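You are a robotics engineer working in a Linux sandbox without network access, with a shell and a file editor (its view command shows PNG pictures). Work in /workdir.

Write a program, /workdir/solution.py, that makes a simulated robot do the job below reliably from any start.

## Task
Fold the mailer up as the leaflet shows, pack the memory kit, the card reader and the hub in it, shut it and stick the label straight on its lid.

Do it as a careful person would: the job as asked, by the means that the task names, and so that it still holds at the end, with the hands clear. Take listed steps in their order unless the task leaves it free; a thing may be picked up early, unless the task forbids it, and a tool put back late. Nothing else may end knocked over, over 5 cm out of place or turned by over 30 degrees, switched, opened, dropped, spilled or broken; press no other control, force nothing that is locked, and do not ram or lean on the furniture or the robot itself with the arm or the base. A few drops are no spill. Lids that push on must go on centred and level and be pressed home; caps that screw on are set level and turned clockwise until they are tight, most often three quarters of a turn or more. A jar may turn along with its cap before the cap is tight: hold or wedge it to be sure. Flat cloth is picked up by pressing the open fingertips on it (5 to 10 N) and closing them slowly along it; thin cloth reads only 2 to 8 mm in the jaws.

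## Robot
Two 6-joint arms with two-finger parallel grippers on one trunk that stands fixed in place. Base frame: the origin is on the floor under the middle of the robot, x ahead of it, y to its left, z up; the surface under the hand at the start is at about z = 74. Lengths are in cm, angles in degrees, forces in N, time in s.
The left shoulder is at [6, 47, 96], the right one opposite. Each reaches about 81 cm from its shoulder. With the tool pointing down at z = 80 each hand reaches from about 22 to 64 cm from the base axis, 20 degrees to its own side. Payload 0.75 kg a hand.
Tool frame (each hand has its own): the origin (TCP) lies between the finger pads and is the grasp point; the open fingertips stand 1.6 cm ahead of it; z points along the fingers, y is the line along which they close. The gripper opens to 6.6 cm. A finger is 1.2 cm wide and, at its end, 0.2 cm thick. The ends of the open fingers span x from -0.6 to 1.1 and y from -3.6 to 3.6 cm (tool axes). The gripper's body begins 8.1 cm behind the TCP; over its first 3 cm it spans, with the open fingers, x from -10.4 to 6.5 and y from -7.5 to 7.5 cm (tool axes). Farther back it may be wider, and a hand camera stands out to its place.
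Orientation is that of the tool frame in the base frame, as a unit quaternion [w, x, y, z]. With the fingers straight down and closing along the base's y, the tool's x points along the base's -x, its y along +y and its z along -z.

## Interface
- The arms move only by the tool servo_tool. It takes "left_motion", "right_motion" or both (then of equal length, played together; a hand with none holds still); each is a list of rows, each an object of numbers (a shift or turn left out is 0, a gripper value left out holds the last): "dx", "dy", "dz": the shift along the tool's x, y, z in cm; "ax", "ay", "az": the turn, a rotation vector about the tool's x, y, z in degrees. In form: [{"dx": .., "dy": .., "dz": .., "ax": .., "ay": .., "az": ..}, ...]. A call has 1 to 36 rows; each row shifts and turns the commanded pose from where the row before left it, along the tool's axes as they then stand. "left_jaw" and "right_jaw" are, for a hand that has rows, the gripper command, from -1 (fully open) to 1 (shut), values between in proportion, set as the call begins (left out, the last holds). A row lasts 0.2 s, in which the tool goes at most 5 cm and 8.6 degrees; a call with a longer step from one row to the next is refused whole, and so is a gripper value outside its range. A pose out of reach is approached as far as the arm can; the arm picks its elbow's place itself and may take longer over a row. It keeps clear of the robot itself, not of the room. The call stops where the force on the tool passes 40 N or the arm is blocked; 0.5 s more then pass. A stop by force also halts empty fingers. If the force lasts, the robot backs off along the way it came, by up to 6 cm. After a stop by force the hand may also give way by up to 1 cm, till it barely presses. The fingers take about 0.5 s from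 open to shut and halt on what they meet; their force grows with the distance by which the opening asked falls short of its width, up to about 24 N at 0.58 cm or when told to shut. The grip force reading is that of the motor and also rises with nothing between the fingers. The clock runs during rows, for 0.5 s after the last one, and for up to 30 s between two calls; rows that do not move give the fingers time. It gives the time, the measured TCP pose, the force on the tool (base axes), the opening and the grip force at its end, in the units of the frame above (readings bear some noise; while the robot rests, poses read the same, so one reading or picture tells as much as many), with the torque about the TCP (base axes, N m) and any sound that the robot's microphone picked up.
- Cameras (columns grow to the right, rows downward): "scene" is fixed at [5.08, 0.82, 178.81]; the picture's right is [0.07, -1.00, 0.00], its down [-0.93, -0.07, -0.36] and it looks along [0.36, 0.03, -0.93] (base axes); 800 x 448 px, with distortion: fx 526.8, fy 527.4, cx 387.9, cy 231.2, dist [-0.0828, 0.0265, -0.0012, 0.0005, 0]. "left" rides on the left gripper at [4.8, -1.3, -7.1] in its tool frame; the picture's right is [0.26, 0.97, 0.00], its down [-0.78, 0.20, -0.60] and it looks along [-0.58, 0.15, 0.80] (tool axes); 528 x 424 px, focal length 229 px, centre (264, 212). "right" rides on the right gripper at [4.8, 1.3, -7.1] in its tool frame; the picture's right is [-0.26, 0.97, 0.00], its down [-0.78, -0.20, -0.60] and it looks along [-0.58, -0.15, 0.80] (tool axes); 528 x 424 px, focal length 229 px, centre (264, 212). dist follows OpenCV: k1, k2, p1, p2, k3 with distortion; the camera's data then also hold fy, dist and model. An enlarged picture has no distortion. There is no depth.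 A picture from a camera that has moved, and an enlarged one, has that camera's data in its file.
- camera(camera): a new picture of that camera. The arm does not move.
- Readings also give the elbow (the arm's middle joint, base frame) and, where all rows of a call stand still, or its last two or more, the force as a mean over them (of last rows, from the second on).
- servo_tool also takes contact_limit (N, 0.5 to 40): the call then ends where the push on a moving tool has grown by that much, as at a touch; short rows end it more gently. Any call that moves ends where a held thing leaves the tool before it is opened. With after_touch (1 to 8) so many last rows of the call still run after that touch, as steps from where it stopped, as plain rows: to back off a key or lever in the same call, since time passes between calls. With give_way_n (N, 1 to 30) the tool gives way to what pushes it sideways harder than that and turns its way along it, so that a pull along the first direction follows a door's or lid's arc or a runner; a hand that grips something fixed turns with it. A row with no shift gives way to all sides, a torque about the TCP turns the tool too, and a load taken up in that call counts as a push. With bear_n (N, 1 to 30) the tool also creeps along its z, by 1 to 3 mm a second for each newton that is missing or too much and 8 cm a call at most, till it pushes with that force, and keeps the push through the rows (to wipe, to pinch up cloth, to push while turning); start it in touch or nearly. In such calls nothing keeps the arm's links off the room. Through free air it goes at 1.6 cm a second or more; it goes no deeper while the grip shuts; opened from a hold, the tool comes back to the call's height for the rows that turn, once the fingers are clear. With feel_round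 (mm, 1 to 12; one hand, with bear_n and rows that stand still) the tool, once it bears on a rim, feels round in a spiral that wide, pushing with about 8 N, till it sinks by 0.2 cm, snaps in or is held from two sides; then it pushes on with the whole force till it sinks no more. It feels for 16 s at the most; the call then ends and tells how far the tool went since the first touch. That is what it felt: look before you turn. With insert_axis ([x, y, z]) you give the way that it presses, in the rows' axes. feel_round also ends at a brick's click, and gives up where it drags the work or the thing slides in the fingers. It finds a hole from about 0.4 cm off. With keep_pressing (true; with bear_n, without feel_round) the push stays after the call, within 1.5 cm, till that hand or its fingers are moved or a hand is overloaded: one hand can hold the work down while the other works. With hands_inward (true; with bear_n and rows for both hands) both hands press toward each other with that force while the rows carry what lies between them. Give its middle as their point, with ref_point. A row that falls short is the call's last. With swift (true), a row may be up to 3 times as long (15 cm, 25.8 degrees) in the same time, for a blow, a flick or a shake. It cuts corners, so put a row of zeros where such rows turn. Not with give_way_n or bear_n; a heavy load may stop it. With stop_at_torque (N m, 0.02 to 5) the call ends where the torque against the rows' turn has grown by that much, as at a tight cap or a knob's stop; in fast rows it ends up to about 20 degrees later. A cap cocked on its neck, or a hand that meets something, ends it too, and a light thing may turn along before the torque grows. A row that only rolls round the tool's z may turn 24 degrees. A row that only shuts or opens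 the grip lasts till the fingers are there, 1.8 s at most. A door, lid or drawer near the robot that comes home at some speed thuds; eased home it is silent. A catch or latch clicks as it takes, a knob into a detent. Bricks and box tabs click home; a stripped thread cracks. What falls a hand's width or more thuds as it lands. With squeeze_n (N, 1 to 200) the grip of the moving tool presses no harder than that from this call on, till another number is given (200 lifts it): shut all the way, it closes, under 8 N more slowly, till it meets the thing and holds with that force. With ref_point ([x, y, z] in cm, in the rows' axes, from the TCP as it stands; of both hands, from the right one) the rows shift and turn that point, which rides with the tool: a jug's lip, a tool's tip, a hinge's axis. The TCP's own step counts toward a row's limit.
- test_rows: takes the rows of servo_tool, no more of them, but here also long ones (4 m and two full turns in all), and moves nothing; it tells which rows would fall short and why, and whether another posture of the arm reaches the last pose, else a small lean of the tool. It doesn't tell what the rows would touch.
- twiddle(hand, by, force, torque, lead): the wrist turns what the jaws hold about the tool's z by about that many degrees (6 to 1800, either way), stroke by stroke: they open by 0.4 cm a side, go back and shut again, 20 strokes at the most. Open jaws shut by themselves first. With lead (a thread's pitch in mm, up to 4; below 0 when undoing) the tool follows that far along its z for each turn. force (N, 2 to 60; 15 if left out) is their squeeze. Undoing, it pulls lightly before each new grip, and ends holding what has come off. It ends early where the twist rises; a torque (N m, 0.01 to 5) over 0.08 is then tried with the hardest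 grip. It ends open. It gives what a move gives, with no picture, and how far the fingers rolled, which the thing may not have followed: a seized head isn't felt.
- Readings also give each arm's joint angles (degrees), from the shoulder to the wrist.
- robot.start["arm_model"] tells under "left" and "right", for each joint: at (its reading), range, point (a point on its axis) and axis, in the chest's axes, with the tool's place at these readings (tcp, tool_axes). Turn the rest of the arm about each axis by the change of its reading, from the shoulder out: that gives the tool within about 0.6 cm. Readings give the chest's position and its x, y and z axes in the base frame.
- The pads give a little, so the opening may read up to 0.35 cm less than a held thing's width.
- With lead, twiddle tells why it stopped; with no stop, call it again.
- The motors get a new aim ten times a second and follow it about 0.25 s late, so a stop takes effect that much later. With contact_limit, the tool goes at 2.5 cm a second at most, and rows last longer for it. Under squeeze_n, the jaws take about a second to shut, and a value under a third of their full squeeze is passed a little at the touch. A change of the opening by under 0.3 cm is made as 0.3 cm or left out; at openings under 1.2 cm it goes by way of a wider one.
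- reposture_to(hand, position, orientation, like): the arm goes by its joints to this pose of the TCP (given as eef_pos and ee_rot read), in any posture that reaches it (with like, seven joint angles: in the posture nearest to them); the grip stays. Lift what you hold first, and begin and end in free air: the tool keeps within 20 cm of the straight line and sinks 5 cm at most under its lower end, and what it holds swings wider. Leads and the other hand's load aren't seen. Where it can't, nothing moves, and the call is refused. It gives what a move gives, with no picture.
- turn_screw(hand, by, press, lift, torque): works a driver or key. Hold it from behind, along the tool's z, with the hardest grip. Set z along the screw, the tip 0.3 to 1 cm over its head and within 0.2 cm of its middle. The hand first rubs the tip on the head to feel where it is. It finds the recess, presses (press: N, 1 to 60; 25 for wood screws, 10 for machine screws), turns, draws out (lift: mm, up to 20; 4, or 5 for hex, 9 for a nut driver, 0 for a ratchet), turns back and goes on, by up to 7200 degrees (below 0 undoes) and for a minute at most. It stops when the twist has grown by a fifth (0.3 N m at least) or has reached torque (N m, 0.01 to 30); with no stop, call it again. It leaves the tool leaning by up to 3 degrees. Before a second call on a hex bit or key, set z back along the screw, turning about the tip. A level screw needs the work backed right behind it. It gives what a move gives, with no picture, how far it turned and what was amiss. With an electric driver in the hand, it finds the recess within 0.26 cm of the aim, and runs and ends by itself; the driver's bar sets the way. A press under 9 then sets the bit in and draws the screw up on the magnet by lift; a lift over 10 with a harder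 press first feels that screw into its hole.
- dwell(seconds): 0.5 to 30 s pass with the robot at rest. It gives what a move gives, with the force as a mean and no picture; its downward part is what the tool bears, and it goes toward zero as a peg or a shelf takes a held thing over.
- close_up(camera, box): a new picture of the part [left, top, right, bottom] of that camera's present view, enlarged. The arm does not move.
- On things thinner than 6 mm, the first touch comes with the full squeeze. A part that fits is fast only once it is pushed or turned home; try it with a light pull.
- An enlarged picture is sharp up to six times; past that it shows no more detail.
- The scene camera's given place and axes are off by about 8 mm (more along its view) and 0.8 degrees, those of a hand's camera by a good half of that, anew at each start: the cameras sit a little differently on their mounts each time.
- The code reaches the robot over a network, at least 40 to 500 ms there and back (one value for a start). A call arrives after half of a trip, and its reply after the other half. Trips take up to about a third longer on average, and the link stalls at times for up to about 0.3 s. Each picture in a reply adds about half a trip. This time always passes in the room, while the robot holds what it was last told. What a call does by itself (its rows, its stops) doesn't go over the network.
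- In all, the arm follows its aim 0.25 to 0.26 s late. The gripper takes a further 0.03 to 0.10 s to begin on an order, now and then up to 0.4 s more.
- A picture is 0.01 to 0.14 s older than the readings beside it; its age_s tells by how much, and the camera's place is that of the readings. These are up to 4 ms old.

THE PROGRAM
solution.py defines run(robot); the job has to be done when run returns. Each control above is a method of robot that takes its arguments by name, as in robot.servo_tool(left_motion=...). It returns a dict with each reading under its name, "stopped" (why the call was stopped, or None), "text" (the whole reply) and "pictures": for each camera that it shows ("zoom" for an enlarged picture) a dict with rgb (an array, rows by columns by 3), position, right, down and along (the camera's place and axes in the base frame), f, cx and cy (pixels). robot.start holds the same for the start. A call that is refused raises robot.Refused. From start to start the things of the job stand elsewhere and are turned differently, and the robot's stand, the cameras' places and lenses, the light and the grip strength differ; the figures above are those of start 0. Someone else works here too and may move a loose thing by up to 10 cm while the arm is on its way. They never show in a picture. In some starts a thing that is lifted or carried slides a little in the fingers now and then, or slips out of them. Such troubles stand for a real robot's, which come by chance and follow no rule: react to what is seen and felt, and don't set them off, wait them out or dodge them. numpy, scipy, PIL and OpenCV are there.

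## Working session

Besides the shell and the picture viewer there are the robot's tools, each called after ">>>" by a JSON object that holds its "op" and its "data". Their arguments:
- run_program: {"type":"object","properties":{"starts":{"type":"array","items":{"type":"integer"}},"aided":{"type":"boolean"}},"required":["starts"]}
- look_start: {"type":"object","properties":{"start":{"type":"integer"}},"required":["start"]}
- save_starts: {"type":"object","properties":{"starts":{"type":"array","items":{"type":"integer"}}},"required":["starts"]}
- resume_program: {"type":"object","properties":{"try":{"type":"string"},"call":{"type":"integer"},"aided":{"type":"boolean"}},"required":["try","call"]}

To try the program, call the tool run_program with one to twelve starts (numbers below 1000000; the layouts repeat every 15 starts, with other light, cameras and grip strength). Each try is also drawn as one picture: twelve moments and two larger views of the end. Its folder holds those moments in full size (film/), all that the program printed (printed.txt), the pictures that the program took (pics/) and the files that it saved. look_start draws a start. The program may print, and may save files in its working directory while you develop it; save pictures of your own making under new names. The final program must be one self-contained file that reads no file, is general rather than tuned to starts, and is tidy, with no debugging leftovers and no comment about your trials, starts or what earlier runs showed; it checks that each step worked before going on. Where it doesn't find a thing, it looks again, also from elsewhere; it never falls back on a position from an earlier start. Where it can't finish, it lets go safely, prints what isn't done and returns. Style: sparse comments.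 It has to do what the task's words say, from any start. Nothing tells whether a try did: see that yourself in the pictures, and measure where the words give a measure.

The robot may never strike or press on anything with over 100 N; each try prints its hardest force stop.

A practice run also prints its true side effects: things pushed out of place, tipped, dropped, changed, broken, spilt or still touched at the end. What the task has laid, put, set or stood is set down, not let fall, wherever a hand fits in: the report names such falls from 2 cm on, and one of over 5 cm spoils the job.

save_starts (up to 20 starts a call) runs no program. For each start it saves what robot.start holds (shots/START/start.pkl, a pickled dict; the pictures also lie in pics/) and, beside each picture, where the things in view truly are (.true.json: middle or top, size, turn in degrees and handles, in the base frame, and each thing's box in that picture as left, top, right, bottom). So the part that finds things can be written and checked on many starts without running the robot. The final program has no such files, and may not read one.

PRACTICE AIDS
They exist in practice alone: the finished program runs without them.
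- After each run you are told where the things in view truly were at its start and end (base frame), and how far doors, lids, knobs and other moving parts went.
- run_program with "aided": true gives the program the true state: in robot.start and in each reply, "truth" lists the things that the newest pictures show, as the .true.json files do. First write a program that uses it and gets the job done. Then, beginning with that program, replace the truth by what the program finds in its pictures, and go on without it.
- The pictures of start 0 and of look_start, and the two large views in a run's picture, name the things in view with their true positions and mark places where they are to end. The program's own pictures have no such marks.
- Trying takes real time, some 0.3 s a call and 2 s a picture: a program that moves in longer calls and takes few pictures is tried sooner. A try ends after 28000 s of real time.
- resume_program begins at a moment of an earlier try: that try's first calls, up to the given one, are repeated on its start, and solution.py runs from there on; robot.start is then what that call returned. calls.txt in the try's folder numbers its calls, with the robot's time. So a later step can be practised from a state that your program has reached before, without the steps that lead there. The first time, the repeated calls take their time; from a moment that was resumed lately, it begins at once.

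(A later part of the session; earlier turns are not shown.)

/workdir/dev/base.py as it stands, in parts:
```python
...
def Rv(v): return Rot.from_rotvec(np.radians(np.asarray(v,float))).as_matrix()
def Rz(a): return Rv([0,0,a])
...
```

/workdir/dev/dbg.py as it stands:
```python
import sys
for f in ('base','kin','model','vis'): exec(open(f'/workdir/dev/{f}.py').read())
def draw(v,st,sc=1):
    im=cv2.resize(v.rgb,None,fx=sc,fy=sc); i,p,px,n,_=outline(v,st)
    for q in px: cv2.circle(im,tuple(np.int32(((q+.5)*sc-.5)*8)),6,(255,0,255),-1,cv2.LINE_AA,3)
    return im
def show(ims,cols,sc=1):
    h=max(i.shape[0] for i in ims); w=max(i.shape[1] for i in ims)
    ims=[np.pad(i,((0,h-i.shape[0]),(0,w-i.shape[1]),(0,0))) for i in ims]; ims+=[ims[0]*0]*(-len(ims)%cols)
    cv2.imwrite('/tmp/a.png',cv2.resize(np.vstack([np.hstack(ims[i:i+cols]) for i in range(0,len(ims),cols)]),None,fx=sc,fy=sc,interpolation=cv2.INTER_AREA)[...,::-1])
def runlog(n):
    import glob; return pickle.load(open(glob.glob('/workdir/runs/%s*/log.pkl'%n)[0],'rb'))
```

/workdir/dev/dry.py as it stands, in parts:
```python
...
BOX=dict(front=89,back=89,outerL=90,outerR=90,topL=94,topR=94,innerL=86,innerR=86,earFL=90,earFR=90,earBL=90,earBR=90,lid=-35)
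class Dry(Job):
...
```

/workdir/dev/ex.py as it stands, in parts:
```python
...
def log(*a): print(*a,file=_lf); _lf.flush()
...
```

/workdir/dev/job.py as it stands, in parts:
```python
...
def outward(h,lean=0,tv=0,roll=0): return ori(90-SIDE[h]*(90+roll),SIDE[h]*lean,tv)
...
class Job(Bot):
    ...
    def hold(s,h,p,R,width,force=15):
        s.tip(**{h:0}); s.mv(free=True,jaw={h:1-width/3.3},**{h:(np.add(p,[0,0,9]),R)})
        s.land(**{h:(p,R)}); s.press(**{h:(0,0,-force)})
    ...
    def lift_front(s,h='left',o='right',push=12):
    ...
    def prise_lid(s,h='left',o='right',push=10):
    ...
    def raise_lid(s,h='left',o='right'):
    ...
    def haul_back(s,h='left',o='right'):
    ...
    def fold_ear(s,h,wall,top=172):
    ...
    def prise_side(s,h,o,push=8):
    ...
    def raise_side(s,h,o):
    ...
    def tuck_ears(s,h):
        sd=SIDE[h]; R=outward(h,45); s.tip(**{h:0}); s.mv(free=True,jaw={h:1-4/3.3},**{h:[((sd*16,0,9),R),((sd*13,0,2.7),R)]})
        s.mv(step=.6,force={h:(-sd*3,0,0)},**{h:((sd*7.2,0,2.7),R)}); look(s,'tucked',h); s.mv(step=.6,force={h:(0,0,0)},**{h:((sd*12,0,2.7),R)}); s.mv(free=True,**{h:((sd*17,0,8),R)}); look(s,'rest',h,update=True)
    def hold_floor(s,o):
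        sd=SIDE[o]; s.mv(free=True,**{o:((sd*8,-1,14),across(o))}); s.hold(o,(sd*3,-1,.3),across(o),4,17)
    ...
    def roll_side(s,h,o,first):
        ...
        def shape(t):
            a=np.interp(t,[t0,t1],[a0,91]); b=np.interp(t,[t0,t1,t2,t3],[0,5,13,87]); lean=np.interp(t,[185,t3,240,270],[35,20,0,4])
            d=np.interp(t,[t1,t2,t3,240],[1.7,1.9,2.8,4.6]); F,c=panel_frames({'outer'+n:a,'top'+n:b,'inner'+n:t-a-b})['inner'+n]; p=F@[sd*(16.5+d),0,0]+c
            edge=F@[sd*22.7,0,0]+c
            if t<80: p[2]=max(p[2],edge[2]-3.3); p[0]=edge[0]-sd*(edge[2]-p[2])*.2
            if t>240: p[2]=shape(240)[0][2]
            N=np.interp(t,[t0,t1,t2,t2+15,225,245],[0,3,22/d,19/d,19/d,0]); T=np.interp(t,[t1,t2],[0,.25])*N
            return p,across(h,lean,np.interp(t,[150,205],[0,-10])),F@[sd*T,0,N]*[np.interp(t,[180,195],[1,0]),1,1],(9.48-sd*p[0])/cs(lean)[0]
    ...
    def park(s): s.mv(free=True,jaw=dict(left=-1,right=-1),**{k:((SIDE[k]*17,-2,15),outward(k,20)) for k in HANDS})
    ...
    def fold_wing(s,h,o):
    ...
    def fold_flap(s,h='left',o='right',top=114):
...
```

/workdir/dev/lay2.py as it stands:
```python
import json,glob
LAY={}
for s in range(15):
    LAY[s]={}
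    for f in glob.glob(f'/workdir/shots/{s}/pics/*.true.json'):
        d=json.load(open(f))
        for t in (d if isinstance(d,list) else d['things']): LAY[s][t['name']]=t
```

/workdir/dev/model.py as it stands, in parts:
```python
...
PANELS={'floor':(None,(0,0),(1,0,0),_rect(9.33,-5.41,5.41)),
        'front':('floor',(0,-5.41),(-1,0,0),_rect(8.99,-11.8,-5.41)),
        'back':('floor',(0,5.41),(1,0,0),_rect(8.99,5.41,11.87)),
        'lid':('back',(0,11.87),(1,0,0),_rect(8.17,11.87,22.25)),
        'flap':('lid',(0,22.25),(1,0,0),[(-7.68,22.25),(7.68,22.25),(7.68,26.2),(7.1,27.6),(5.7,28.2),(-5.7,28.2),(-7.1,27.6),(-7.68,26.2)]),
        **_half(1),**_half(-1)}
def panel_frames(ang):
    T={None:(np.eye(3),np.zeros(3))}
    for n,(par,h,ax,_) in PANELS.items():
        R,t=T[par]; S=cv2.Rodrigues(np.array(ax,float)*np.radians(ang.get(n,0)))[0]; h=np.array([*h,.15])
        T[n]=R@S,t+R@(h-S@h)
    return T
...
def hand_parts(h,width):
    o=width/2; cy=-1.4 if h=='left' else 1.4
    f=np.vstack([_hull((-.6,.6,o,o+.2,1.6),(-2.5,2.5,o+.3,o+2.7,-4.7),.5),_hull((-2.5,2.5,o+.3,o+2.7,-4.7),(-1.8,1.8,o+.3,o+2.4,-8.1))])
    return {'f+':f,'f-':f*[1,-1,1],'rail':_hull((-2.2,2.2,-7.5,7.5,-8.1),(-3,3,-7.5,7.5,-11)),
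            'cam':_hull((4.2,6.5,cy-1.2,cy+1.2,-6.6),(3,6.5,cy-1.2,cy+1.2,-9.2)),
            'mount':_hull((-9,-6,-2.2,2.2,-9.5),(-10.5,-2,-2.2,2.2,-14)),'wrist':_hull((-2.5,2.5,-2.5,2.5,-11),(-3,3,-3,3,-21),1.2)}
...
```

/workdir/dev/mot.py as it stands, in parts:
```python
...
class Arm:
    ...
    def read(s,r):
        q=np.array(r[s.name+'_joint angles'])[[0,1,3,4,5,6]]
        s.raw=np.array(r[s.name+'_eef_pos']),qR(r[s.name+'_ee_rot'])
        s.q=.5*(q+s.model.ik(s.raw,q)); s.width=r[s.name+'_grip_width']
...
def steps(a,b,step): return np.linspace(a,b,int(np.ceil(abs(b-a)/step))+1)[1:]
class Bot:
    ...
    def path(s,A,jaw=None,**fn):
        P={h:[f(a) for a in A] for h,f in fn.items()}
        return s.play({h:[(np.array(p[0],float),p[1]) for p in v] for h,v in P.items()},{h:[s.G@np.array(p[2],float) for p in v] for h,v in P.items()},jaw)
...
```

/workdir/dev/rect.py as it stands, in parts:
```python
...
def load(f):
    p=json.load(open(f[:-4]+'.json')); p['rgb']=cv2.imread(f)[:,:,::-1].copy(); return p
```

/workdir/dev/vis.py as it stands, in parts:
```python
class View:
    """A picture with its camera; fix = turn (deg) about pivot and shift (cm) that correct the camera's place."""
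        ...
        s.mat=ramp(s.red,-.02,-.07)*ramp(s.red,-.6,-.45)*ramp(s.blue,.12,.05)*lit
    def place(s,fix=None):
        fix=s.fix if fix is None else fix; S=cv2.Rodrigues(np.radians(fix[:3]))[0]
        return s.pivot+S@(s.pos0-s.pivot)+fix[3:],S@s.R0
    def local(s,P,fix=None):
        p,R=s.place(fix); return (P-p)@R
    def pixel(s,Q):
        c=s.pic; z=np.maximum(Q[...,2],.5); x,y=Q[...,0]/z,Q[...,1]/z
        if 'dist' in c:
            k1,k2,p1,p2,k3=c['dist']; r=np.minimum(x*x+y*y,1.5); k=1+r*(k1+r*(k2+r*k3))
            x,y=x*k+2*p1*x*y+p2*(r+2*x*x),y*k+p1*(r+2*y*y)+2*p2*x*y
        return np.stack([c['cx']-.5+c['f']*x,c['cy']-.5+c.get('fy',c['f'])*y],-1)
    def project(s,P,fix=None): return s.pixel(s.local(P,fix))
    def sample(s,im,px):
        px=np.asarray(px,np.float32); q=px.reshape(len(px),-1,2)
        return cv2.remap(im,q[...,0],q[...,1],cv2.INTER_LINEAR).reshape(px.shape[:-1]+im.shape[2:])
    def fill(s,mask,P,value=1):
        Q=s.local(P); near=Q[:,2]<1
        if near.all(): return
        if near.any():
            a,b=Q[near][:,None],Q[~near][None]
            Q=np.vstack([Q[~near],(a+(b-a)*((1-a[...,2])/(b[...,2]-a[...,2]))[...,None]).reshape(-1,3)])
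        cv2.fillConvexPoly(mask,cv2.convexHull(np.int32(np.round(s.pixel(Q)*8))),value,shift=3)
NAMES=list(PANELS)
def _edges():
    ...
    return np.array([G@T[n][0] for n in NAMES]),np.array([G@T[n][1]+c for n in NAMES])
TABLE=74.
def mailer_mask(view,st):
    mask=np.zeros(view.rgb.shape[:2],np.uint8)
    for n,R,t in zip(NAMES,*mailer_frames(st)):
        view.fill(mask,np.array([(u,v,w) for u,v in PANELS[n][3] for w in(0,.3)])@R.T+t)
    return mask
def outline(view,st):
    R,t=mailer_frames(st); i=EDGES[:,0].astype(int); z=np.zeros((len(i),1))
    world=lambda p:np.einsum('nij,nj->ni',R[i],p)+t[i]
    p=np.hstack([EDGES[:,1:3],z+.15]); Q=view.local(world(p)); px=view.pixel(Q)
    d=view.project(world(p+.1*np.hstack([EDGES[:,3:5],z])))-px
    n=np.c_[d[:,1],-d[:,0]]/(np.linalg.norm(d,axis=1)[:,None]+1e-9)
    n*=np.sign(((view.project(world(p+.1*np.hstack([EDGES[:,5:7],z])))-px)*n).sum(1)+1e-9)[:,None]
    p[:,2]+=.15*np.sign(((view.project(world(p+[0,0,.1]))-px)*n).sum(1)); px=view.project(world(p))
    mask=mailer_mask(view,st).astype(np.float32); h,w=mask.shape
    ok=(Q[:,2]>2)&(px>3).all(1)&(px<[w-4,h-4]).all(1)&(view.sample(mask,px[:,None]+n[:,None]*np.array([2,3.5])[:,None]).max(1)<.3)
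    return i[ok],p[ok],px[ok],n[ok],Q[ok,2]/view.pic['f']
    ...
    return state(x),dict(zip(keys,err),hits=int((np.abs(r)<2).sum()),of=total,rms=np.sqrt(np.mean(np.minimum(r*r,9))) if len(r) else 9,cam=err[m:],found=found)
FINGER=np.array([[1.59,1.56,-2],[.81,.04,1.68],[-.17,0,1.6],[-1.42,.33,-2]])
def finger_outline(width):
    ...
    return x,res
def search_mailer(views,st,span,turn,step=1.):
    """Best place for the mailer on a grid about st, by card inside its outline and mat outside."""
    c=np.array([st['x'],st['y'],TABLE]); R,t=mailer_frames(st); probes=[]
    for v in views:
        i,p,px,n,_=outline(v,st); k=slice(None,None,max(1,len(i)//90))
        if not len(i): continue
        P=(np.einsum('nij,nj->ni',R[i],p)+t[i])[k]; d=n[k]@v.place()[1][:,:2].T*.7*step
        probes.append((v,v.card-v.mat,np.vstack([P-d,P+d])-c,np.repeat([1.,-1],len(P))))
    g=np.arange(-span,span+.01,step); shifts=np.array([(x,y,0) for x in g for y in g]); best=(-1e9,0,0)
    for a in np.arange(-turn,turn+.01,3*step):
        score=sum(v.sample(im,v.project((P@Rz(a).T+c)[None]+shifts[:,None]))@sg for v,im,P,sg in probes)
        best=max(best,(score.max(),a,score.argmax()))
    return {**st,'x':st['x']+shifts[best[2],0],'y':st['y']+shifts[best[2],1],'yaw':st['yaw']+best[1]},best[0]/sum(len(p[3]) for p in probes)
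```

View /tmp/a.png

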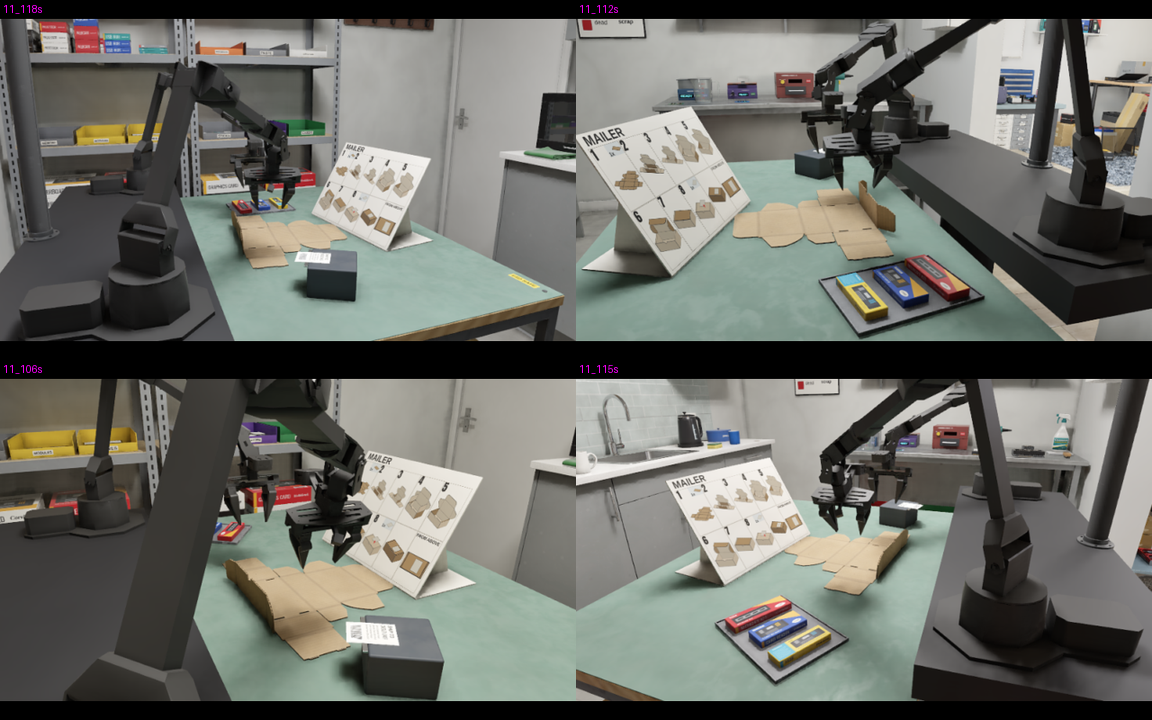

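```bash
cd /workdir; cat >> dev/lay2.py <<'E'
for s,(x,y,a) in {5:(46.6,47.8,-31),7:(52.3,42.7,-3),9:(49.1,46.3,28),10:(42,23.8,68)}.items(): LAY[s].setdefault('order tray',dict(centre=[x,y,74.4],yaw=a))
E
cat > /tmp/t.py <<'E'
exec(open('/workdir/dev/dry.py').read()); exec(open('/workdir/dev/lay2.py').read())
tr=lambda *a:dict(centre=[0,0,0])
class D(Dry):
    pts=None
    def play(s,paths,forces,*a,**k):
        Dry.play(s,paths,forces,*a,**k)
        if s.pts is not None:
            for h,v in paths.items():
                H=np.vstack(list(hand_parts(h,s.arm[h].width).values()))[::2]
                for p,R in v: P=H@R.T+p-R@s.arm[h].tip; s.pts.append(P[P[:,2]<9])
    def bear_down(s,h,arc,angle,goal): s.path(steps(135,165,5),**{h:arc})
W=dict(front=85,back=88,lid=-32); E=dict(W,earFL=88,earFR=88,earBL=88,earBR=88)
def front(j): j.st['front']=0; j.hold('right',(1,5.8,.3),outward('right',38),6.6,17); j.lift_front(); j.st['front']=6; j.lift_front()
def lid(j,h='left',o='right'): j.prise_lid(h,o); j.st.update(lid=20,back=2); j.raise_lid(h,o); j.haul_back(h,o)
def ears(j,h,o): j.hold_floor(o); j.fold_ear(h,'back'); j.fold_ear(h,'front')
def side(j,h,o,first):
    n='LR'[h=='right']; j.hold_floor(o); j.tuck_ears(h); j.prise_side(h,o); j.st['inner'+n]=25; j.raise_side(h,o); j.st.update({'inner'+n:35,'outer'+n:38}); j.roll_side(h,o,first)
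ST_={'front':(37.6,{},front),'lidL':(33.3,dict(front=85),lid),'lidR':(33.3,dict(front=85),lambda j:lid(j,'right','left')),'earsR':(38.6,W,lambda j:ears(j,'right','left')),'earsL':(38.6,W,lambda j:ears(j,'left','right')),
 'sideL':(38.6,E,lambda j:side(j,'left','right',True)),'sideR':(38.6,E,lambda j:side(j,'right','left',False)),
 'wingR':(32.5,BOX,lambda j:j.fold_wing('right','left')),'wingL':(32.5,BOX,lambda j:j.fold_wing('left','right')),'flap':(33,BOX,lambda j:j.fold_flap())}
SW={}
for n,(x,st,f) in ST_.items():
    for y in (-12,-6,0,6,12,17):
        j=D(x=x,y=y,yaw=-90,**st); j.park(); j.out={}; j.pts=[] if y==0 else None; f(j)
        if y==0: SW[n]=np.unique((np.vstack(j.pts)*2).round(),axis=0)/2
        w={}
        for o in j.out.values():
            for k,v in o.items(): w[k]=min(w.get(k,9),v)
        print(n,y,' '.join('%s %.1f'%(k,v if k[0]!='s' else (2.2-v)/10) for k,v in w.items() if v<(1 if k[0]!='h' else .3)),end=' | ')
    print()
pickle.dump(SW,open('/tmp/sw.pkl','wb'))
E
time python /tmp/t.py
```

```text
front -12 lim left1 0.0 plat left -1.3 | front -6 plat left -1.3 | front 0 plat left -1.3 | front 6 plat left -1.3 | front 12 short right 1.0 lim right1 -1.0 plat left -1.3 | front 17 short right 20.1 lim right1 -1.0 jump right -32.3 plat left -1.3 | 
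lidL -12 short left 16.3 lim left1 -1.0 jump left -35.6 | lidL -6 short left 17.3 lim left1 -1.0 jump left -76.9 lim left4 -1.0 | lidL 0 short left 20.8 lim left1 -1.0 jump left -82.5 lim left4 -1.0 | lidL 6  | lidL 12  | lidL 17 short right 17.0 lim right1 -1.0 | 
lidR -12  | lidR -6  | lidR 0 short right 20.8 lim right1 -1.0 jump right -88.1 lim right4 -1.0 | lidR 6 short right 17.4 lim right1 -1.0 jump right -77.5 lim right2 -1.0 lim right4 -1.0 | lidR 12 short right 15.5 lim right1 -1.0 jump right -35.6 | lidR 17 short right 16.9 lim right1 -1.0 | 
earsR -12 short left 15.8 lim left1 -1.0 | earsR -6 lim left1 -0.3 | earsR 0  | earsR 6  | earsR 12  | earsR 17  | 
earsL -12  | earsL -6  | earsL 0  | earsL 6 lim right1 -0.3 | earsL 12 short right 15.8 lim right1 -1.0 jump right -25.3 | earsL 17 short right 13.7 lim right1 -1.0 | 
sideL -12 hands 0.0 jump left -31.7 | sideL -6 hands 0.0 jump left -26.3 | sideL 0 hands 0.0 jump left -25.0 | sideL 6 lim right1 -0.3 hands 0.0 jump right -25.3 jump left -34.6 | sideL 12 short right 15.8 lim right1 -1.0 jump right -25.3 jump left -45.1 | sideL 17 short right 19.3 lim right1 -1.0 jump left -52.6 lim right2 -1.0 | 
sideR -12 short left 15.8 lim left1 -1.0 jump right -45.0 | sideR -6 lim left1 -0.3 hands 0.3 jump right -34.6 | sideR 0 hands 0.3 jump right -25.0 | sideR 6 hands 0.3 jump right -26.3 | sideR 12 hands 0.3 jump right -31.7 | sideR 17 short right 17.3 lim right1 -1.0 lim right2 -1.0 jump right -33.1 | 
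wingR -12 hands 0.2 short left 4.5 lim left1 -1.0 jump left -29.5 | wingR -6  | wingR 0  | wingR 6  | wingR 12  | wingR 17 lim right1 -0.7 | 
wingL -12  | wingL -6  | wingL 0  | wingL 6  | wingL 12 hands 0.1 short right 4.4 lim right1 -1.0 jump right -29.2 | wingL 17 short right 11.6 lim right1 -1.0 | 
flap -12 short left 8.0 lim left1 -1.0 jump left -35.1 | flap -6 short left 2.1 lim left1 -1.0 lim left2 -1.0 jump left -36.7 | flap 0  | flap 6  | flap 12  | flap 17  | 
real	2m49.795s
user	2m45.094s
sys	0m0.521s
```

```bash
cd /workdir; cat > /tmp/t2.py <<'E'
exec(open('/workdir/dev/plan.py').read()); exec(open('/workdir/dev/lay2.py').read())
SW=pickle.load(open('/tmp/sw.pkl','rb'))
def boxd(P,c,yaw,half,top):
    Q=(P-[*c,0])@Rz(yaw); d=np.abs(Q[:,:2])-half; d=np.c_[d,Q[:,2]-top]
    return (np.linalg.norm(np.maximum(d,0),axis=1)+np.minimum(d.max(1),0)).min()
def card(ang):
    T=panel_frames(ang); out=[]
    for n,(_,_,_,poly) in PANELS.items():
        A=np.array(poly,float)
        for a,b in zip(A,np.roll(A,-1,0)): out+=[T[n][0]@[*(a+(b-a)*t),.15]+T[n][1] for t in np.linspace(0,1,8)]
    return np.array(out)
W=dict(front=85,back=88,lid=-32); E=dict(W,earFL=88,earFR=88,earBL=88,earBR=88); L=dict(outerL=90,topL=90,innerL=90); Rr=dict(outerR=90,topR=90,innerR=90)
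S={'front':(37.6,{}),'lidL':(33.3,dict(front=85)),'lidR':(33.3,dict(front=85)),'earsR':(38.6,W),'earsL':(38.6,W),'sideL':(38.6,E),'sideR':(38.6,{**E,**L}),'wingR':(32.5,{**E,**L,**Rr}),'wingL':(32.5,{**E,**L,**Rr})}
for n in S:
    P=SW[n]; print(n,'u',P[:,0].min(),P[:,0].max(),'v',P[:,1].min(),P[:,1].max(),'low u',P[P[:,2]<3,0].min(),P[P[:,2]<3,0].max())
print(*S)
for s,l in LAY.items():
    t=l['order tray']; b=l['label']; fc=np.array(b['centre'][:2])+(Rz(b['yaw'])@[0,4.2,0])[:2]; out=[]
    for n,(x,ang) in S.items():
        C=card(ang); ok=[]
        for y in range(-20,25):
            tf=lambda P:P@Rz(-90).T+[x,y,0]
            d=min(boxd(tf(C),t['centre'][:2],t['yaw'],[8.5,12],.8),boxd(tf(SW[n]),t['centre'][:2],t['yaw'],[8.5,12],2.)-.3,boxd(tf(np.vstack([C,SW[n]])),fc,b['yaw'],[6,5.9],7.5)-.3,boxd(tf(SW[n])-[0,0,0],b['centre'][:2],b['yaw'],[3,4],7.5))
            if d>.3: ok.append(y)
        out.append('%3d..%-3d'%(ok[0],ok[-1]) if ok else '  none  ')
    print('%2d'%s,*out,l['mailer']['centre'][:2],l['mailer']['yaw'])
E
python /tmp/t2.py
```

```text
front u -14.0 12.5 v -16.5 13.5 low u -5.5 4.5
lidL u -15.5 17.0 v -10.0 26.5 low u -12.0 0.5
lidR u -17.0 16.0 v -11.0 27.0 low u -0.5 12.0
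earsR u -7.5 28.5 v -14.5 15.0 low u -6.0 14.0
earsL u -28.5 7.5 v -15.0 14.0 low u -14.0 6.0
sideL u -27.0 19.0 v -8.0 6.5 low u -25.0 6.0
sideR u -20.5 27.0 v -7.0 7.5 low u -6.0 25.0
wingR u -6.5 3.5 v -9.0 2.5 low u 0.5 3.5
wingL u -3.5 6.5 v -8.0 2.5 low u -3.5 -0.5
front lidL lidR earsR earsL sideL sideR wingR wingL
 0 -11..7   -14..9   -14..9    -4..7   -10..7   -10..5    -7..20  -20..22  -20..22  [33.1, 8.8] -71.0
 1  -3..7   -10..7   -10..7     5..7    -1..7    -1..4     2..20  -20..20  -20..20  [36.8, 7.6] -113.0
 2  -5..8    -6..7    -6..7     0..8    -5..8    -5..7     0..22  -17..20  -17..20  [32.4, 0.1] -95.0
 3  -2..10   -2..18   -2..18    2..10   -3..10   -3..8     1..23  -15..24  -15..24  [35.4, 11.3] -87.0
 4   3..19   -4..21   -4..21   12..18    5..18    5..17    9..24  -20..24  -20..24  [37.6, 14.1] -63.0
 5  -5..13   -6..15   -6..15   10..12   -2..12   -2..12    4..24  -20..24  -20..24  [34.3, 8.9] -129.0
 6   2..18    2..20    2..20    5..17    2..17    2..16    5..24  -11..24  -11..24  [32.5, 14.2] -88.0
 7   6..15    4..16    4..16    none     6..8     6..8     9..21   -8..24   -8..24  [36.1, 14.9] -90.0
 8 -11..1   -13..2   -13..2     none   -11..-5  -11..-5   -7..8   -20..24  -20..24  [37.3, -8.7] -109.0
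 9  -4..17  -11..19  -11..19    1..15   -4..15   -4..15    0..24  -16..24  -16..24  [37.5, 1.9] -61.0
10 -12..-9  -18..-7  -18..-7    none   -12..-9  -12..-11  -8..4   -20..6   -20..6   [33.6, -12.5] -66.0
11 -13..15  -14..14  -14..14   -1..14  -14..14  -14..14   -8..24  -20..24  -20..24  [38.1, -1.3] -87.0
12  -5..12  -11..13  -11..13    2..12   -4..12   -4..10   -4..24  -20..24  -20..24  [38.7, 5.8] -56.0
13   6..24    2..24    2..24   11..21    6..21    6..21    9..24   -9..24   -9..24  [41.7, 14.4] -57.0
14   0..9    -9..13   -9..13    5..8     0..8     0..8     4..20  -20..24  -20..24  [33.7, -0.5] -118.0
```

```bash
cd /workdir
cp dev/job.py dev/job_066.py; cp dev/vis.py dev/vis_066.py; cp dev/mot.py dev/mot_066.py; cp dev/ex.py dev/ex_066.py
cat > /tmp/t.py <<'E'
exec(open('/workdir/dev/dbg.py').read()); exec(open('/workdir/dev/lay2.py').read())
for s in range(15):
    st=pickle.load(open(f'/workdir/shots/{s}/start.pkl','rb')); out=''
    for c in ('scene','left','right'):
        v=View(st['pictures'][c]); m=v.mat>.9; f=lambda m:'%5.2f %5.2f %3d'%(np.median(v.red[m]),np.median(v.blue[m]),np.median(v.im[...,1][m])) if m.sum()>300 else ' '*15
        t=LAY[s]['mailer']; mm=cv2.erode(mailer_mask(v,dict(x=t['centre'][0],y=t['centre'][1],yaw=t['yaw'])),np.ones((15,15)))>0
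        tab=np.zeros(m.shape,np.uint8); v.fill(tab,np.array([(x,y,74.) for x in(22,60) for y in(-45,60)]))
        out+=f(m&(tab>0))+' / '+f(mm&(v.card>.1))+' | '
    print('%2d'%s,out)
E
python /tmp/t.py; nproc; python -c "import black" ; python -c "import autopep8"; python -V
```

```text
 0 -0.12 -0.08 151 /  0.14 -0.20 159 | -0.13 -0.08 148 /  0.12 -0.19 174 | -0.14 -0.05 146 /  0.12 -0.18 142 | 
 1 -0.16 -0.04 167 /  0.08 -0.15 174 | -0.16 -0.07 157 /  0.10 -0.17 186 | -0.16 -0.06 169 /  0.10 -0.18 175 | 
 2 -0.13 -0.09 154 /  0.11 -0.20 174 | -0.15 -0.07 176 /  0.10 -0.17 197 | -0.16 -0.05 165 /  0.09 -0.17 174 | 
 3 -0.21 -0.04 177 /  0.03 -0.15 175 | -0.14 -0.10 146 /  0.12 -0.19 173 | -0.14 -0.08 186 /  0.10 -0.21 182 | 
 4 -0.14 -0.10 159 /  0.10 -0.21 167 | -0.16 -0.08 163 /  0.09 -0.19 185 | -0.13 -0.10 160 /  0.13 -0.23 162 | 
 5 -0.10 -0.09 151 /  0.14 -0.20 170 | -0.18 -0.04 150 /  0.08 -0.16 174 | -0.10 -0.11 152 /  0.16 -0.24 149 | 
 6 -0.07 -0.08 181 /  0.14 -0.18 199 | -0.13 -0.06 181 /  0.09 -0.16 202 | -0.14 -0.05 187 /  0.08 -0.17 189 | 
 7 -0.13 -0.09 179 /  0.10 -0.20 188 | -0.15 -0.10 160 /  0.10 -0.20 182 | -0.13 -0.08 171 /  0.11 -0.20 170 | 
 8 -0.12 -0.05 162 /  0.11 -0.16 179 | -0.13 -0.09 124 /  0.13 -0.19 161 | -0.16 -0.07 156 /  0.09 -0.17 184 | 
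 9 -0.10 -0.09 172 /  0.14 -0.21 179 | -0.16 -0.07 148 /  0.10 -0.19 174 | -0.13 -0.09 167 /  0.13 -0.22 171 | 
10 -0.12 -0.06 188 /  0.10 -0.16 193 | -0.16 -0.04 159 /  0.09 -0.17 146 | -0.16 -0.06 198 /  0.07 -0.17 204 | 
11 -0.17 -0.06 168 /  0.08 -0.17 183 | -0.16 -0.08 155 /  0.10 -0.19 177 | -0.13 -0.09 138 /  0.13 -0.21 144 | 
12 -0.14 -0.09 174 /  0.09 -0.19 185 | -0.12 -0.09 150 /  0.12 -0.20 162 | -0.12 -0.08 167 /  0.13 -0.21 167 | 
13 -0.07 -0.12 185 /  0.13 -0.22 192 | -0.10 -0.12 162 /  0.12 -0.22 188 | -0.07 -0.14 163 /  0.15 -0.24 169 | 
14 -0.15 -0.08 159 /  0.08 -0.18 185 | -0.11 -0.14 164 /  0.13 -0.26 178 | -0.09 -0.13 151 /  0.15 -0.24 169 | 
2
Python 3.13.15Traceback (most recent call last):
  File "<string>", line 1, in <module>
    import black
ModuleNotFoundError: No module named 'black'
Traceback (most recent call last):
  File "<string>", line 1, in <module>
    import autopep8
ModuleNotFoundError: No module named 'autopep8'
```

```bash
cd /workdir; python - <<'E'
old=open('dev/vis_066.py').read()
geo=old[old.index("    def place(s,fix"):old.index("NAMES=list")]
mount=old[old.index("FINGER=np"):old.index("def search_mailer")]
new='''TABLE=74.
def ramp(x,a,b): return np.clip((x-a)/(b-a),0,1)
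class View:
    """A picture, white-balanced on the mat, with its camera; fix is a turn and a shift that correct the camera's place."""
    def __init__(s,pic,sd=(.8,.8)):
        s.pic=pic; s.pos0=s.pivot=np.array(pic['position'],float); s.fix=np.zeros(6); s.sd=np.repeat(sd,3); s.cache={}
        u,_,vt=np.linalg.svd(np.array([pic['right'],pic['down'],pic['along']],float).T); s.R0=u@vt
        im=cv2.GaussianBlur(pic['rgb'].astype(np.float32),(0,0),.8)+8; tint=np.log(im/im[...,1:2]); s.level=160
        mat=(np.abs(tint[...,0]+.17)<.13)&(np.abs(tint[...,2]+.08)<.1)&(im[...,1]>100)
        if mat.mean()>.03: im*=np.exp(np.clip([-.14,0,-.08]-np.median(tint[mat],0),-.1,.1)).astype(np.float32); s.level=np.percentile(im[...,1][mat],75)
        s.red=np.log(im[...,0]/im[...,1]); s.blue=np.log(im[...,2]/im[...,1]); s.im=im-8; s.shape=im.shape[:2]
        s.lit=ramp(s.im.max(2),28,42); s.mat=ramp(s.red,-.02,-.07)*ramp(s.red,-.6,-.45)*ramp(s.blue,.12,.05)*s.lit
    def maps(s,colours):
        if colours not in s.cache: s.cache[colours]=[m.astype(np.float32) for m in colours(s)]
        return s.cache[colours]
'''+geo+'''def card_colours(v):
    """How much each pixel looks like the thing, how much like its background, and a signal that falls across its edge."""
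    card=ramp(v.red,0,.05)*ramp(v.red,.55,.45)*ramp(v.blue,-.04,-.09)*ramp(v.blue,-.75,-.6)*v.lit
    return card,v.mat,v.im[...,0]-v.im[...,1]
def hues(v):
    red=ramp(v.red,.5,.7)*ramp(v.blue,-.45,-.3); blue=ramp(v.blue,.22,.35)*ramp(v.red,0,-.15)
    yellow=ramp(v.blue-v.red,-.5,-.65)*ramp(v.blue,-.45,-.6)*ramp(v.red,.3,.2)*ramp(v.im[...,1]/v.level,.45,.6)
    cyan=ramp(v.red,-.22,-.32)*ramp(v.blue,-.02,.03)*ramp(v.blue,.3,.2)*ramp(v.im[...,1]/v.level,.7,.9)
    return red*v.lit,blue*v.lit,np.maximum(yellow,cyan)
def item_colours(v):
    vivid=np.max(v.maps(hues),0); return vivid,(1-vivid)*ramp(v.im[...,1],45,60),np.ptp(v.im,axis=2)
def label_colours(v):
    white=ramp(v.im.min(2)/v.level,.95,1.08)*ramp(np.hypot(v.red,v.blue),.13,.08)
    return white,(1-white)*ramp(v.im[...,1],45,60),v.im.min(2)
def tray_colours(v): return 1-v.mat,v.mat,v.im[...,0]-v.im[...,1]
class Shape:
    """Flat parts of one thickness, to be matched with their outline in pictures."""
    def __init__(s,parts,thick,colours):
        s.parts=[np.array(p,float) for p in parts]; s.thick=thick; s.colours=colours; edges=[]
        for i,A in enumerate(s.parts):
            for a,b in zip(A,np.roll(A,-1,0)):
                L=np.linalg.norm(b-a); k=max(1,int(L/.45)); t=(b-a)/L; o=np.array([t[1],-t[0]]); o*=np.sign(o@(a-A.mean(0)))
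                edges+=[(i,*(a+(b-a)*(j+.5)/k),*t,*o) for j in range(k)]
        s.edges=np.array(edges)
    def frames(s,st): return (Rz(st['yaw'])@Rv([st.get('roll',0),st.get('pitch',0),0]))[None],np.array([[st['x'],st['y'],st['z']]])
    def mask(s,view,st):
        mask=np.zeros(view.shape,np.uint8)
        for A,R,t in zip(s.parts,*s.frames(st)): view.fill(mask,np.array([(u,v,w) for u,v in A for w in(0,s.thick)])@R.T+t)
        return mask
    def outline(s,view,st):
        R,t=s.frames(st); E=s.edges; i=E[:,0].astype(int); z=np.zeros((len(i),1))
        def world(p): return np.einsum('nij,nj->ni',R[i],p)+t[i]
        p=np.hstack([E[:,1:3],z+s.thick/2]); Q=view.local(world(p)); px=view.pixel(Q)
        d=view.project(world(p+.1*np.hstack([E[:,3:5],z])))-px
        n=np.c_[d[:,1],-d[:,0]]/(np.linalg.norm(d,axis=1)[:,None]+1e-9)
        n*=np.sign(((view.project(world(p+.1*np.hstack([E[:,5:7],z])))-px)*n).sum(1)+1e-9)[:,None]
        p[:,2]+=s.thick/2*np.sign(((view.project(world(p+[0,0,.1]))-px)*n).sum(1)); px=view.project(world(p))
        mask=s.mask(view,st).astype(np.float32); h,w=mask.shape
        ok=(Q[:,2]>2)&(px>3).all(1)&(px<[w-4,h-4]).all(1)&(view.sample(mask,px[:,None]+n[:,None]*np.array([2,3.5])[:,None]).max(1)<.3)
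        return i[ok],p[ok],px[ok],n[ok],Q[ok,2]/view.pic['f']
    def find_edges(s,view,px,n,reach):
        k=np.arange(-reach-4,reach+5.); line=px[:,None]+n[:,None]*k[:,None]; j=np.arange(4,len(k)-4); r=np.arange(len(px))
        inside,outside,signal=(view.sample(im,line) for im in view.maps(s.colours))
        score=np.minimum((inside[:,j-2]+inside[:,j-3])/2,(outside[:,j+2]+outside[:,j+3])/2)
        best=((score>.6)*((signal[:,j-1]-signal[:,j+1])+30)/(1+(k[j]/reach)**2*2)).argmax(1)
        w=best[:,None]+4+np.arange(-2,3); g=np.maximum(signal[r[:,None],w-1]-signal[r[:,None],w+1],0)**2+1e-6
        return (g*k[w]).sum(1)/g.sum(1),score[r,best]>.6
    def fit(s,views,st,sd,reaches=(16,10,6,4,3)):
        """Fits the entries of st named in sd, and the views' fixes, to the outline."""
        keys=list(sd); st={**dict.fromkeys(keys,0.),**st}; m=len(keys)
        x0=np.r_[[st[k] for k in keys],np.concatenate([v.fix for v in views])]; x=x0.copy()
        prior=np.r_[[sd[k] for k in keys],np.concatenate([v.sd for v in views])]
        def state(x): return {**st,**dict(zip(keys,map(float,x)))}
        def residual(x):
            R,t=s.frames(state(x))
            return np.concatenate([((v.project(np.einsum('nij,nj->ni',R[i],p)+t[i],x[m+6*k:m+6*k+6])-px)*n).sum(1)/noise for k,(v,(i,p,px,n,noise)) in enumerate(zip(views,found))])
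        for reach in reaches:
            found=[]; total=0
            for v in views:
                i,p,px,n,size=s.outline(v,state(x)); total+=len(i)
                d,ok=s.find_edges(v,px,n,reach) if len(i) else (np.zeros(0),np.zeros(0,bool))
                found.append((i[ok],p[ok],(px+n*d[:,None])[ok],n[ok],np.hypot(.5,.04/size[ok])))
            r=residual(x); J=np.array([(residual(x+e)-r)/.01 for e in np.eye(len(x))*.01]).T; dx=np.zeros(len(x))
            for _ in range(6):
                w=1/(1+((r+J@dx)/(reach/2.5))**2)/(reach/3)**2/4
                H=J.T@(J*w[:,None])+np.diag(prior**-2.); dx=-np.linalg.solve(H,J.T@(w*r)+(x-x0)/prior**2)
            x+=dx
            for k,v in enumerate(views): v.fix=x[m+6*k:m+6*k+6].copy()
        r=residual(x); hits=int((np.abs(r)<2).sum())
        return state(x),dict(hits=hits,share=hits/max(total,1),rms=np.sqrt(np.mean(np.minimum(r*r,9))) if len(r) else 9,sd=dict(zip(keys,np.sqrt(np.diag(np.linalg.inv(H))))),found=found)
    def search(s,views,st,span,turn,step=1.):
        """The best place on a grid about st: the thing's colour inside the outline, the background's outside."""
        c=np.array([st['x'],st['y'],TABLE]); R,t=s.frames(st); probes=[]
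        for v in views:
            i,p,px,n,_=s.outline(v,st); k=slice(None,None,max(1,len(i)//90)); inside,outside,_=v.maps(s.colours)
            if not len(i): continue
            P=(np.einsum('nij,nj->ni',R[i],p)+t[i])[k]; d=n[k]@v.place()[1][:,:2].T*.7*step
            probes.append((v,inside-outside,np.vstack([P-d,P+d])-c,np.repeat([1.,-1],len(P))))
        if not probes: return st
        g=np.arange(-span,span+.01,step); shifts=np.array([(x,y,0) for x in g for y in g]); best=(-1e9,0,0)
        for a in np.arange(-turn,turn+.01,3*step):
            score=sum(v.sample(im,v.project((P@Rz(a).T+c)[None]+shifts[:,None]))@sign for v,im,P,sign in probes)
            best=max(best,(score.max(),a,score.argmax()))
        return {**st,'x':st['x']+shifts[best[2],0],'y':st['y']+shifts[best[2],1],'yaw':st['yaw']+best[1]}
class Slab(Shape):
    def __init__(s,size,colours,hue=None):
        s.half=np.array(size[:2])/2; s.hue=hue; super().__init__([s.half*[(-1,-1),(1,-1),(1,1),(-1,1)]],size[2],colours)
    def locate(s,views,z,xs,ys,cell=.4):
        """Where in the given ranges of x and y the slab lies flat with its foot at z, and how well it shows."""
        x,y=np.meshgrid(np.arange(xs[0]-16,xs[1]+16,cell),np.arange(ys[0]-16,ys[1]+16,cell),indexing='ij'); own=ring=seen=0; best=(-9,0,0)
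        for v in views:
            Q=v.local(np.stack([x,y,x*0+z+s.thick*.8],-1)); px=np.where(Q[...,2:]>2,v.pixel(Q),-9); inside,outside,_=v.maps(s.colours)
            own=own+v.sample(inside if s.hue is None else v.maps(hues)[s.hue],px); ring=ring+v.sample(inside,px); seen=seen+v.sample(inside+outside,px)
        grid=np.stack(np.meshgrid(*[np.arange(-15,15.01,cell)]*2,indexing='ij'),-1); allowed=(x>xs[0])&(x<xs[1])&(y>ys[0])&(y<ys[1])
        for yaw in range(-180,0,4):
            d=(np.abs(grid@Rz(yaw)[:2,:2])-s.half).max(2); kernels=[np.float32(k/k.sum()) for k in(d<0,(d>.2)&(d<1.6))]
            score=np.where(allowed,cv2.filter2D(own/np.maximum(seen,1),-1,kernels[0])-cv2.filter2D(ring/np.maximum(seen,1),-1,kernels[1]),-9)
            best=max(best,(score.max(),yaw,score.argmax()))
        return dict(x=x.flat[best[2]],y=y.flat[best[2]],z=z,yaw=best[1]),best[0]
class Mailer(Shape):
    def __init__(s):
        super().__init__([p[3] for p in PANELS.values()],.3,card_colours); u,v=np.abs(s.edges[:,1]),s.edges[:,2]
        s.edges=s.edges[~((u>22.6)&(np.abs(np.abs(v)-2.8)<1.2)|(v<-11.7)&(u<1.3))]
    def frames(s,st):
        G=Rz(st['yaw']); c=np.array([st['x'],st['y'],TABLE]); T=panel_frames(st)
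        return np.array([G@T[n][0] for n in PANELS]),np.array([G@T[n][1]+c for n in PANELS])
MAILER=Mailer(); LABEL=Slab((6,8,0),label_colours); TRAY=Slab((17,24,.8),tray_colours)
ITEMS={'memory kit':Slab((14,4.6,1.6),item_colours,0),'card reader':Slab((11,5,1.6),item_colours,1),'hub':Slab((12,4,1.6),item_colours,2)}
'''+mount
open('dev/vis.py','w').write(new)
d=open('dev/dbg.py').read().replace("def draw(v,st,sc=1):\n    im=cv2.resize(v.rgb,None,fx=sc,fy=sc); i,p,px,n,_=outline(v,st)","def draw(v,st,sc=1,shape=None,im=None):\n    im=cv2.resize(v.pic['rgb'],None,fx=sc,fy=sc) if im is None else im; i,p,px,n,_=(shape or MAILER).outline(v,st)")
open('dev/dbg.py','w').write(d)
E
cat > /tmp/t.py <<'E'
exec(open('/workdir/dev/dbg.py').read()); exec(open('/workdir/dev/lay2.py').read())
import time
w=lambda a:(a+90)%180-90
for s in range(15):
    st=pickle.load(open(f'/workdir/shots/{s}/start.pkl','rb')); out=''; v=View(st['pictures']['scene']); t=LAY[s]['mailer']
    MAILER.fit([v],dict(x=t['centre'][0],y=t['centre'][1],yaw=t['yaw']),{},(16,10,6,4,3)); v.sd[:]=.01; t0=time.time()
    for n,sh,z,xs,ys in [(n,sh,74.4,(22,66),(5,66)) for n,sh in ITEMS.items()]+[('label',LABEL,81.5,(25,55),(-50,-12)),('order tray',TRAY,74,(30,60),(15,60))]:
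        p,sc=sh.locate([v],z,xs,ys); p,e=sh.fit([v],p,dict(x=1,y=1,yaw=5),(6,4,3)); t=LAY[s].get(n)
        out+=' | %.2f %.2f '%(sc,e['share'])+('%4.1f %4.1f %3.0f'%(p['x']-t['centre'][0],p['y']-t['centre'][1],w(p['yaw']-t['yaw'])) if t else ' '*13)
    print('%2d'%s,out,'%.1f'%(time.time()-t0))
E
python /tmp/t.py
```

```text
 0  | 0.49 0.13 11.1 23.7  -4 | 0.44 0.79 -0.0  0.0   0 | 0.53 0.65 -0.1  0.0  -1 | 0.91 0.95  0.2  0.3   0 | 0.87 0.88 -0.2 -0.0   0 1.0
 1  | 0.44 0.35  0.8 -2.4  -5 | 0.54 0.43  0.4 -3.9 -10 | 0.28 0.13  0.8 -3.5  -2 | 0.96 1.00 -0.2 -0.2   1 | 0.62 0.70  0.3  0.9  -1 1.0
 2  | 0.30 0.20 -0.1  2.2  -2 | 0.35 0.37  0.5  0.1   0 | 0.50 0.46  0.4  0.2  -1 | 0.87 0.85 -0.4 -0.2  -0 | 0.86 0.67  0.3  0.2  -0 1.0
 3  | 0.31 0.57  0.2 -1.5   0 | 0.47 0.59  0.3 -1.0  -1 | 0.34 0.40  0.0 -1.2  -1 | 0.00 0.00 -7.9 -17.7 -89 | 0.41 0.16 -1.7  3.9  67 1.1
 4  | 0.32 0.34  0.1 -0.2  -0 | 0.29 0.66  0.0 -0.5   1 | 0.45 0.28 -2.3 -3.5  -0 | 0.96 1.00 -0.4  0.0   0 | 0.53 0.31  4.3  1.9 -80 1.1
 5  | 0.37 0.30 -1.8  1.3  -1 | 0.38 0.21 -2.3  1.8  -1 | 0.53 0.47  0.1  0.1   0 | 0.86 0.85 -0.1 -0.2   0 | 0.86 0.87  3.5 -1.1  -3 1.1
 6  | 0.34 0.13 -1.1  0.3  -9 | 0.30 0.20 -0.2 -0.2  -3 | 0.21 0.12 -0.0  0.6  -6 | 0.88 0.63 -0.0  0.6   0 | 0.88 0.92  0.1 -0.1  -1 1.0
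 7  | 0.47 0.39  0.2  0.2 -11 | 0.47 0.30 -0.2 -3.4  -5 | 0.61 0.32  0.5 -3.5  14 | 0.89 1.00 -0.0  0.1   1 | 0.74 0.89  1.4  1.8   3 1.0
 8  | 0.69 0.39 -0.3 -3.3  -0 | 0.17 0.11  5.7 -2.1  32 | 0.32 0.29  1.0 -1.9  27 | 0.97 1.00 -0.3  0.0  -0 | 0.84 0.81  0.4  0.4  -0 1.0
 9  | 0.37 0.72  0.1  0.2   1 | 0.35 0.70  0.1 -0.0   2 | 0.43 0.65  0.5  0.2   1 | 0.08 0.10 -5.3  4.2  22 | 0.82 0.81  0.4  0.4   2 1.1
10  | 0.47 0.59 -0.1 -0.5   3 | 0.50 0.40 -0.7 -2.1   3 | 0.33 0.28 -2.5 -7.2   2 | 0.88 0.95 -0.2  0.1   0 | 0.66 0.66  1.5  8.6  -1 1.1
11  | 0.69 0.40 -2.6 -2.2  -1 | 0.33 0.47  2.4  2.0  -9 | 0.45 0.25 -4.3  0.7 -14 | 0.96 1.00  0.1  0.1   1 | 0.73 0.79  0.4  0.6  -1 1.1
12  | 0.44 0.68  0.2 -0.1  -0 | 0.45 0.64  0.2 -0.1   0 | 0.44 0.31 -0.7 -4.1   0 | 0.85 1.00 -0.4  0.0   0 | 0.74 0.76  0.3  0.0   0 1.1
13  | 0.41 0.50  0.8 -0.1  -4 | 0.44 0.49  1.0 -0.3  -3 | 0.36 0.34  1.8 -4.6   2 | 0.85 0.83 -0.0  0.2  -0 | 0.76 0.76 -0.0  0.2   1 1.1
14  | 0.30 0.12 -0.7  2.2 -18 | 0.19 0.26  0.1 -0.1  -1 | 0.29 0.21  0.1  0.3   3 | 0.84 0.93 -0.2  0.2  -2 | 0.92 0.82  0.2 -0.0  -1 1.1
```

```bash
cd /workdir; cat > /tmp/t.py <<'E'
exec(open('/workdir/dev/dbg.py').read()); exec(open('/workdir/dev/lay2.py').read())
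ims=[]
for s in range(15):
    st=pickle.load(open(f'/workdir/shots/{s}/start.pkl','rb')); v=View(st['pictures']['left']); t=LAY[s]['order tray']
    x,y=v.project(np.array(t['centre'],float))
    if not(60<x<470 and 40<y<300): continue
    m=np.stack([v.maps(hues)[k] for k in(0,2,1)],-1)*255; x=int(np.clip(x,110,418)); y=int(np.clip(y,100,324)); c=(slice(y-100,y+100),slice(x-110,x+110))
    ims+=[v.pic['rgb'][c],np.uint8(m[c])]
show(ims[:18],6)
E
python /tmp/t.py
```

```text
(no output)
```

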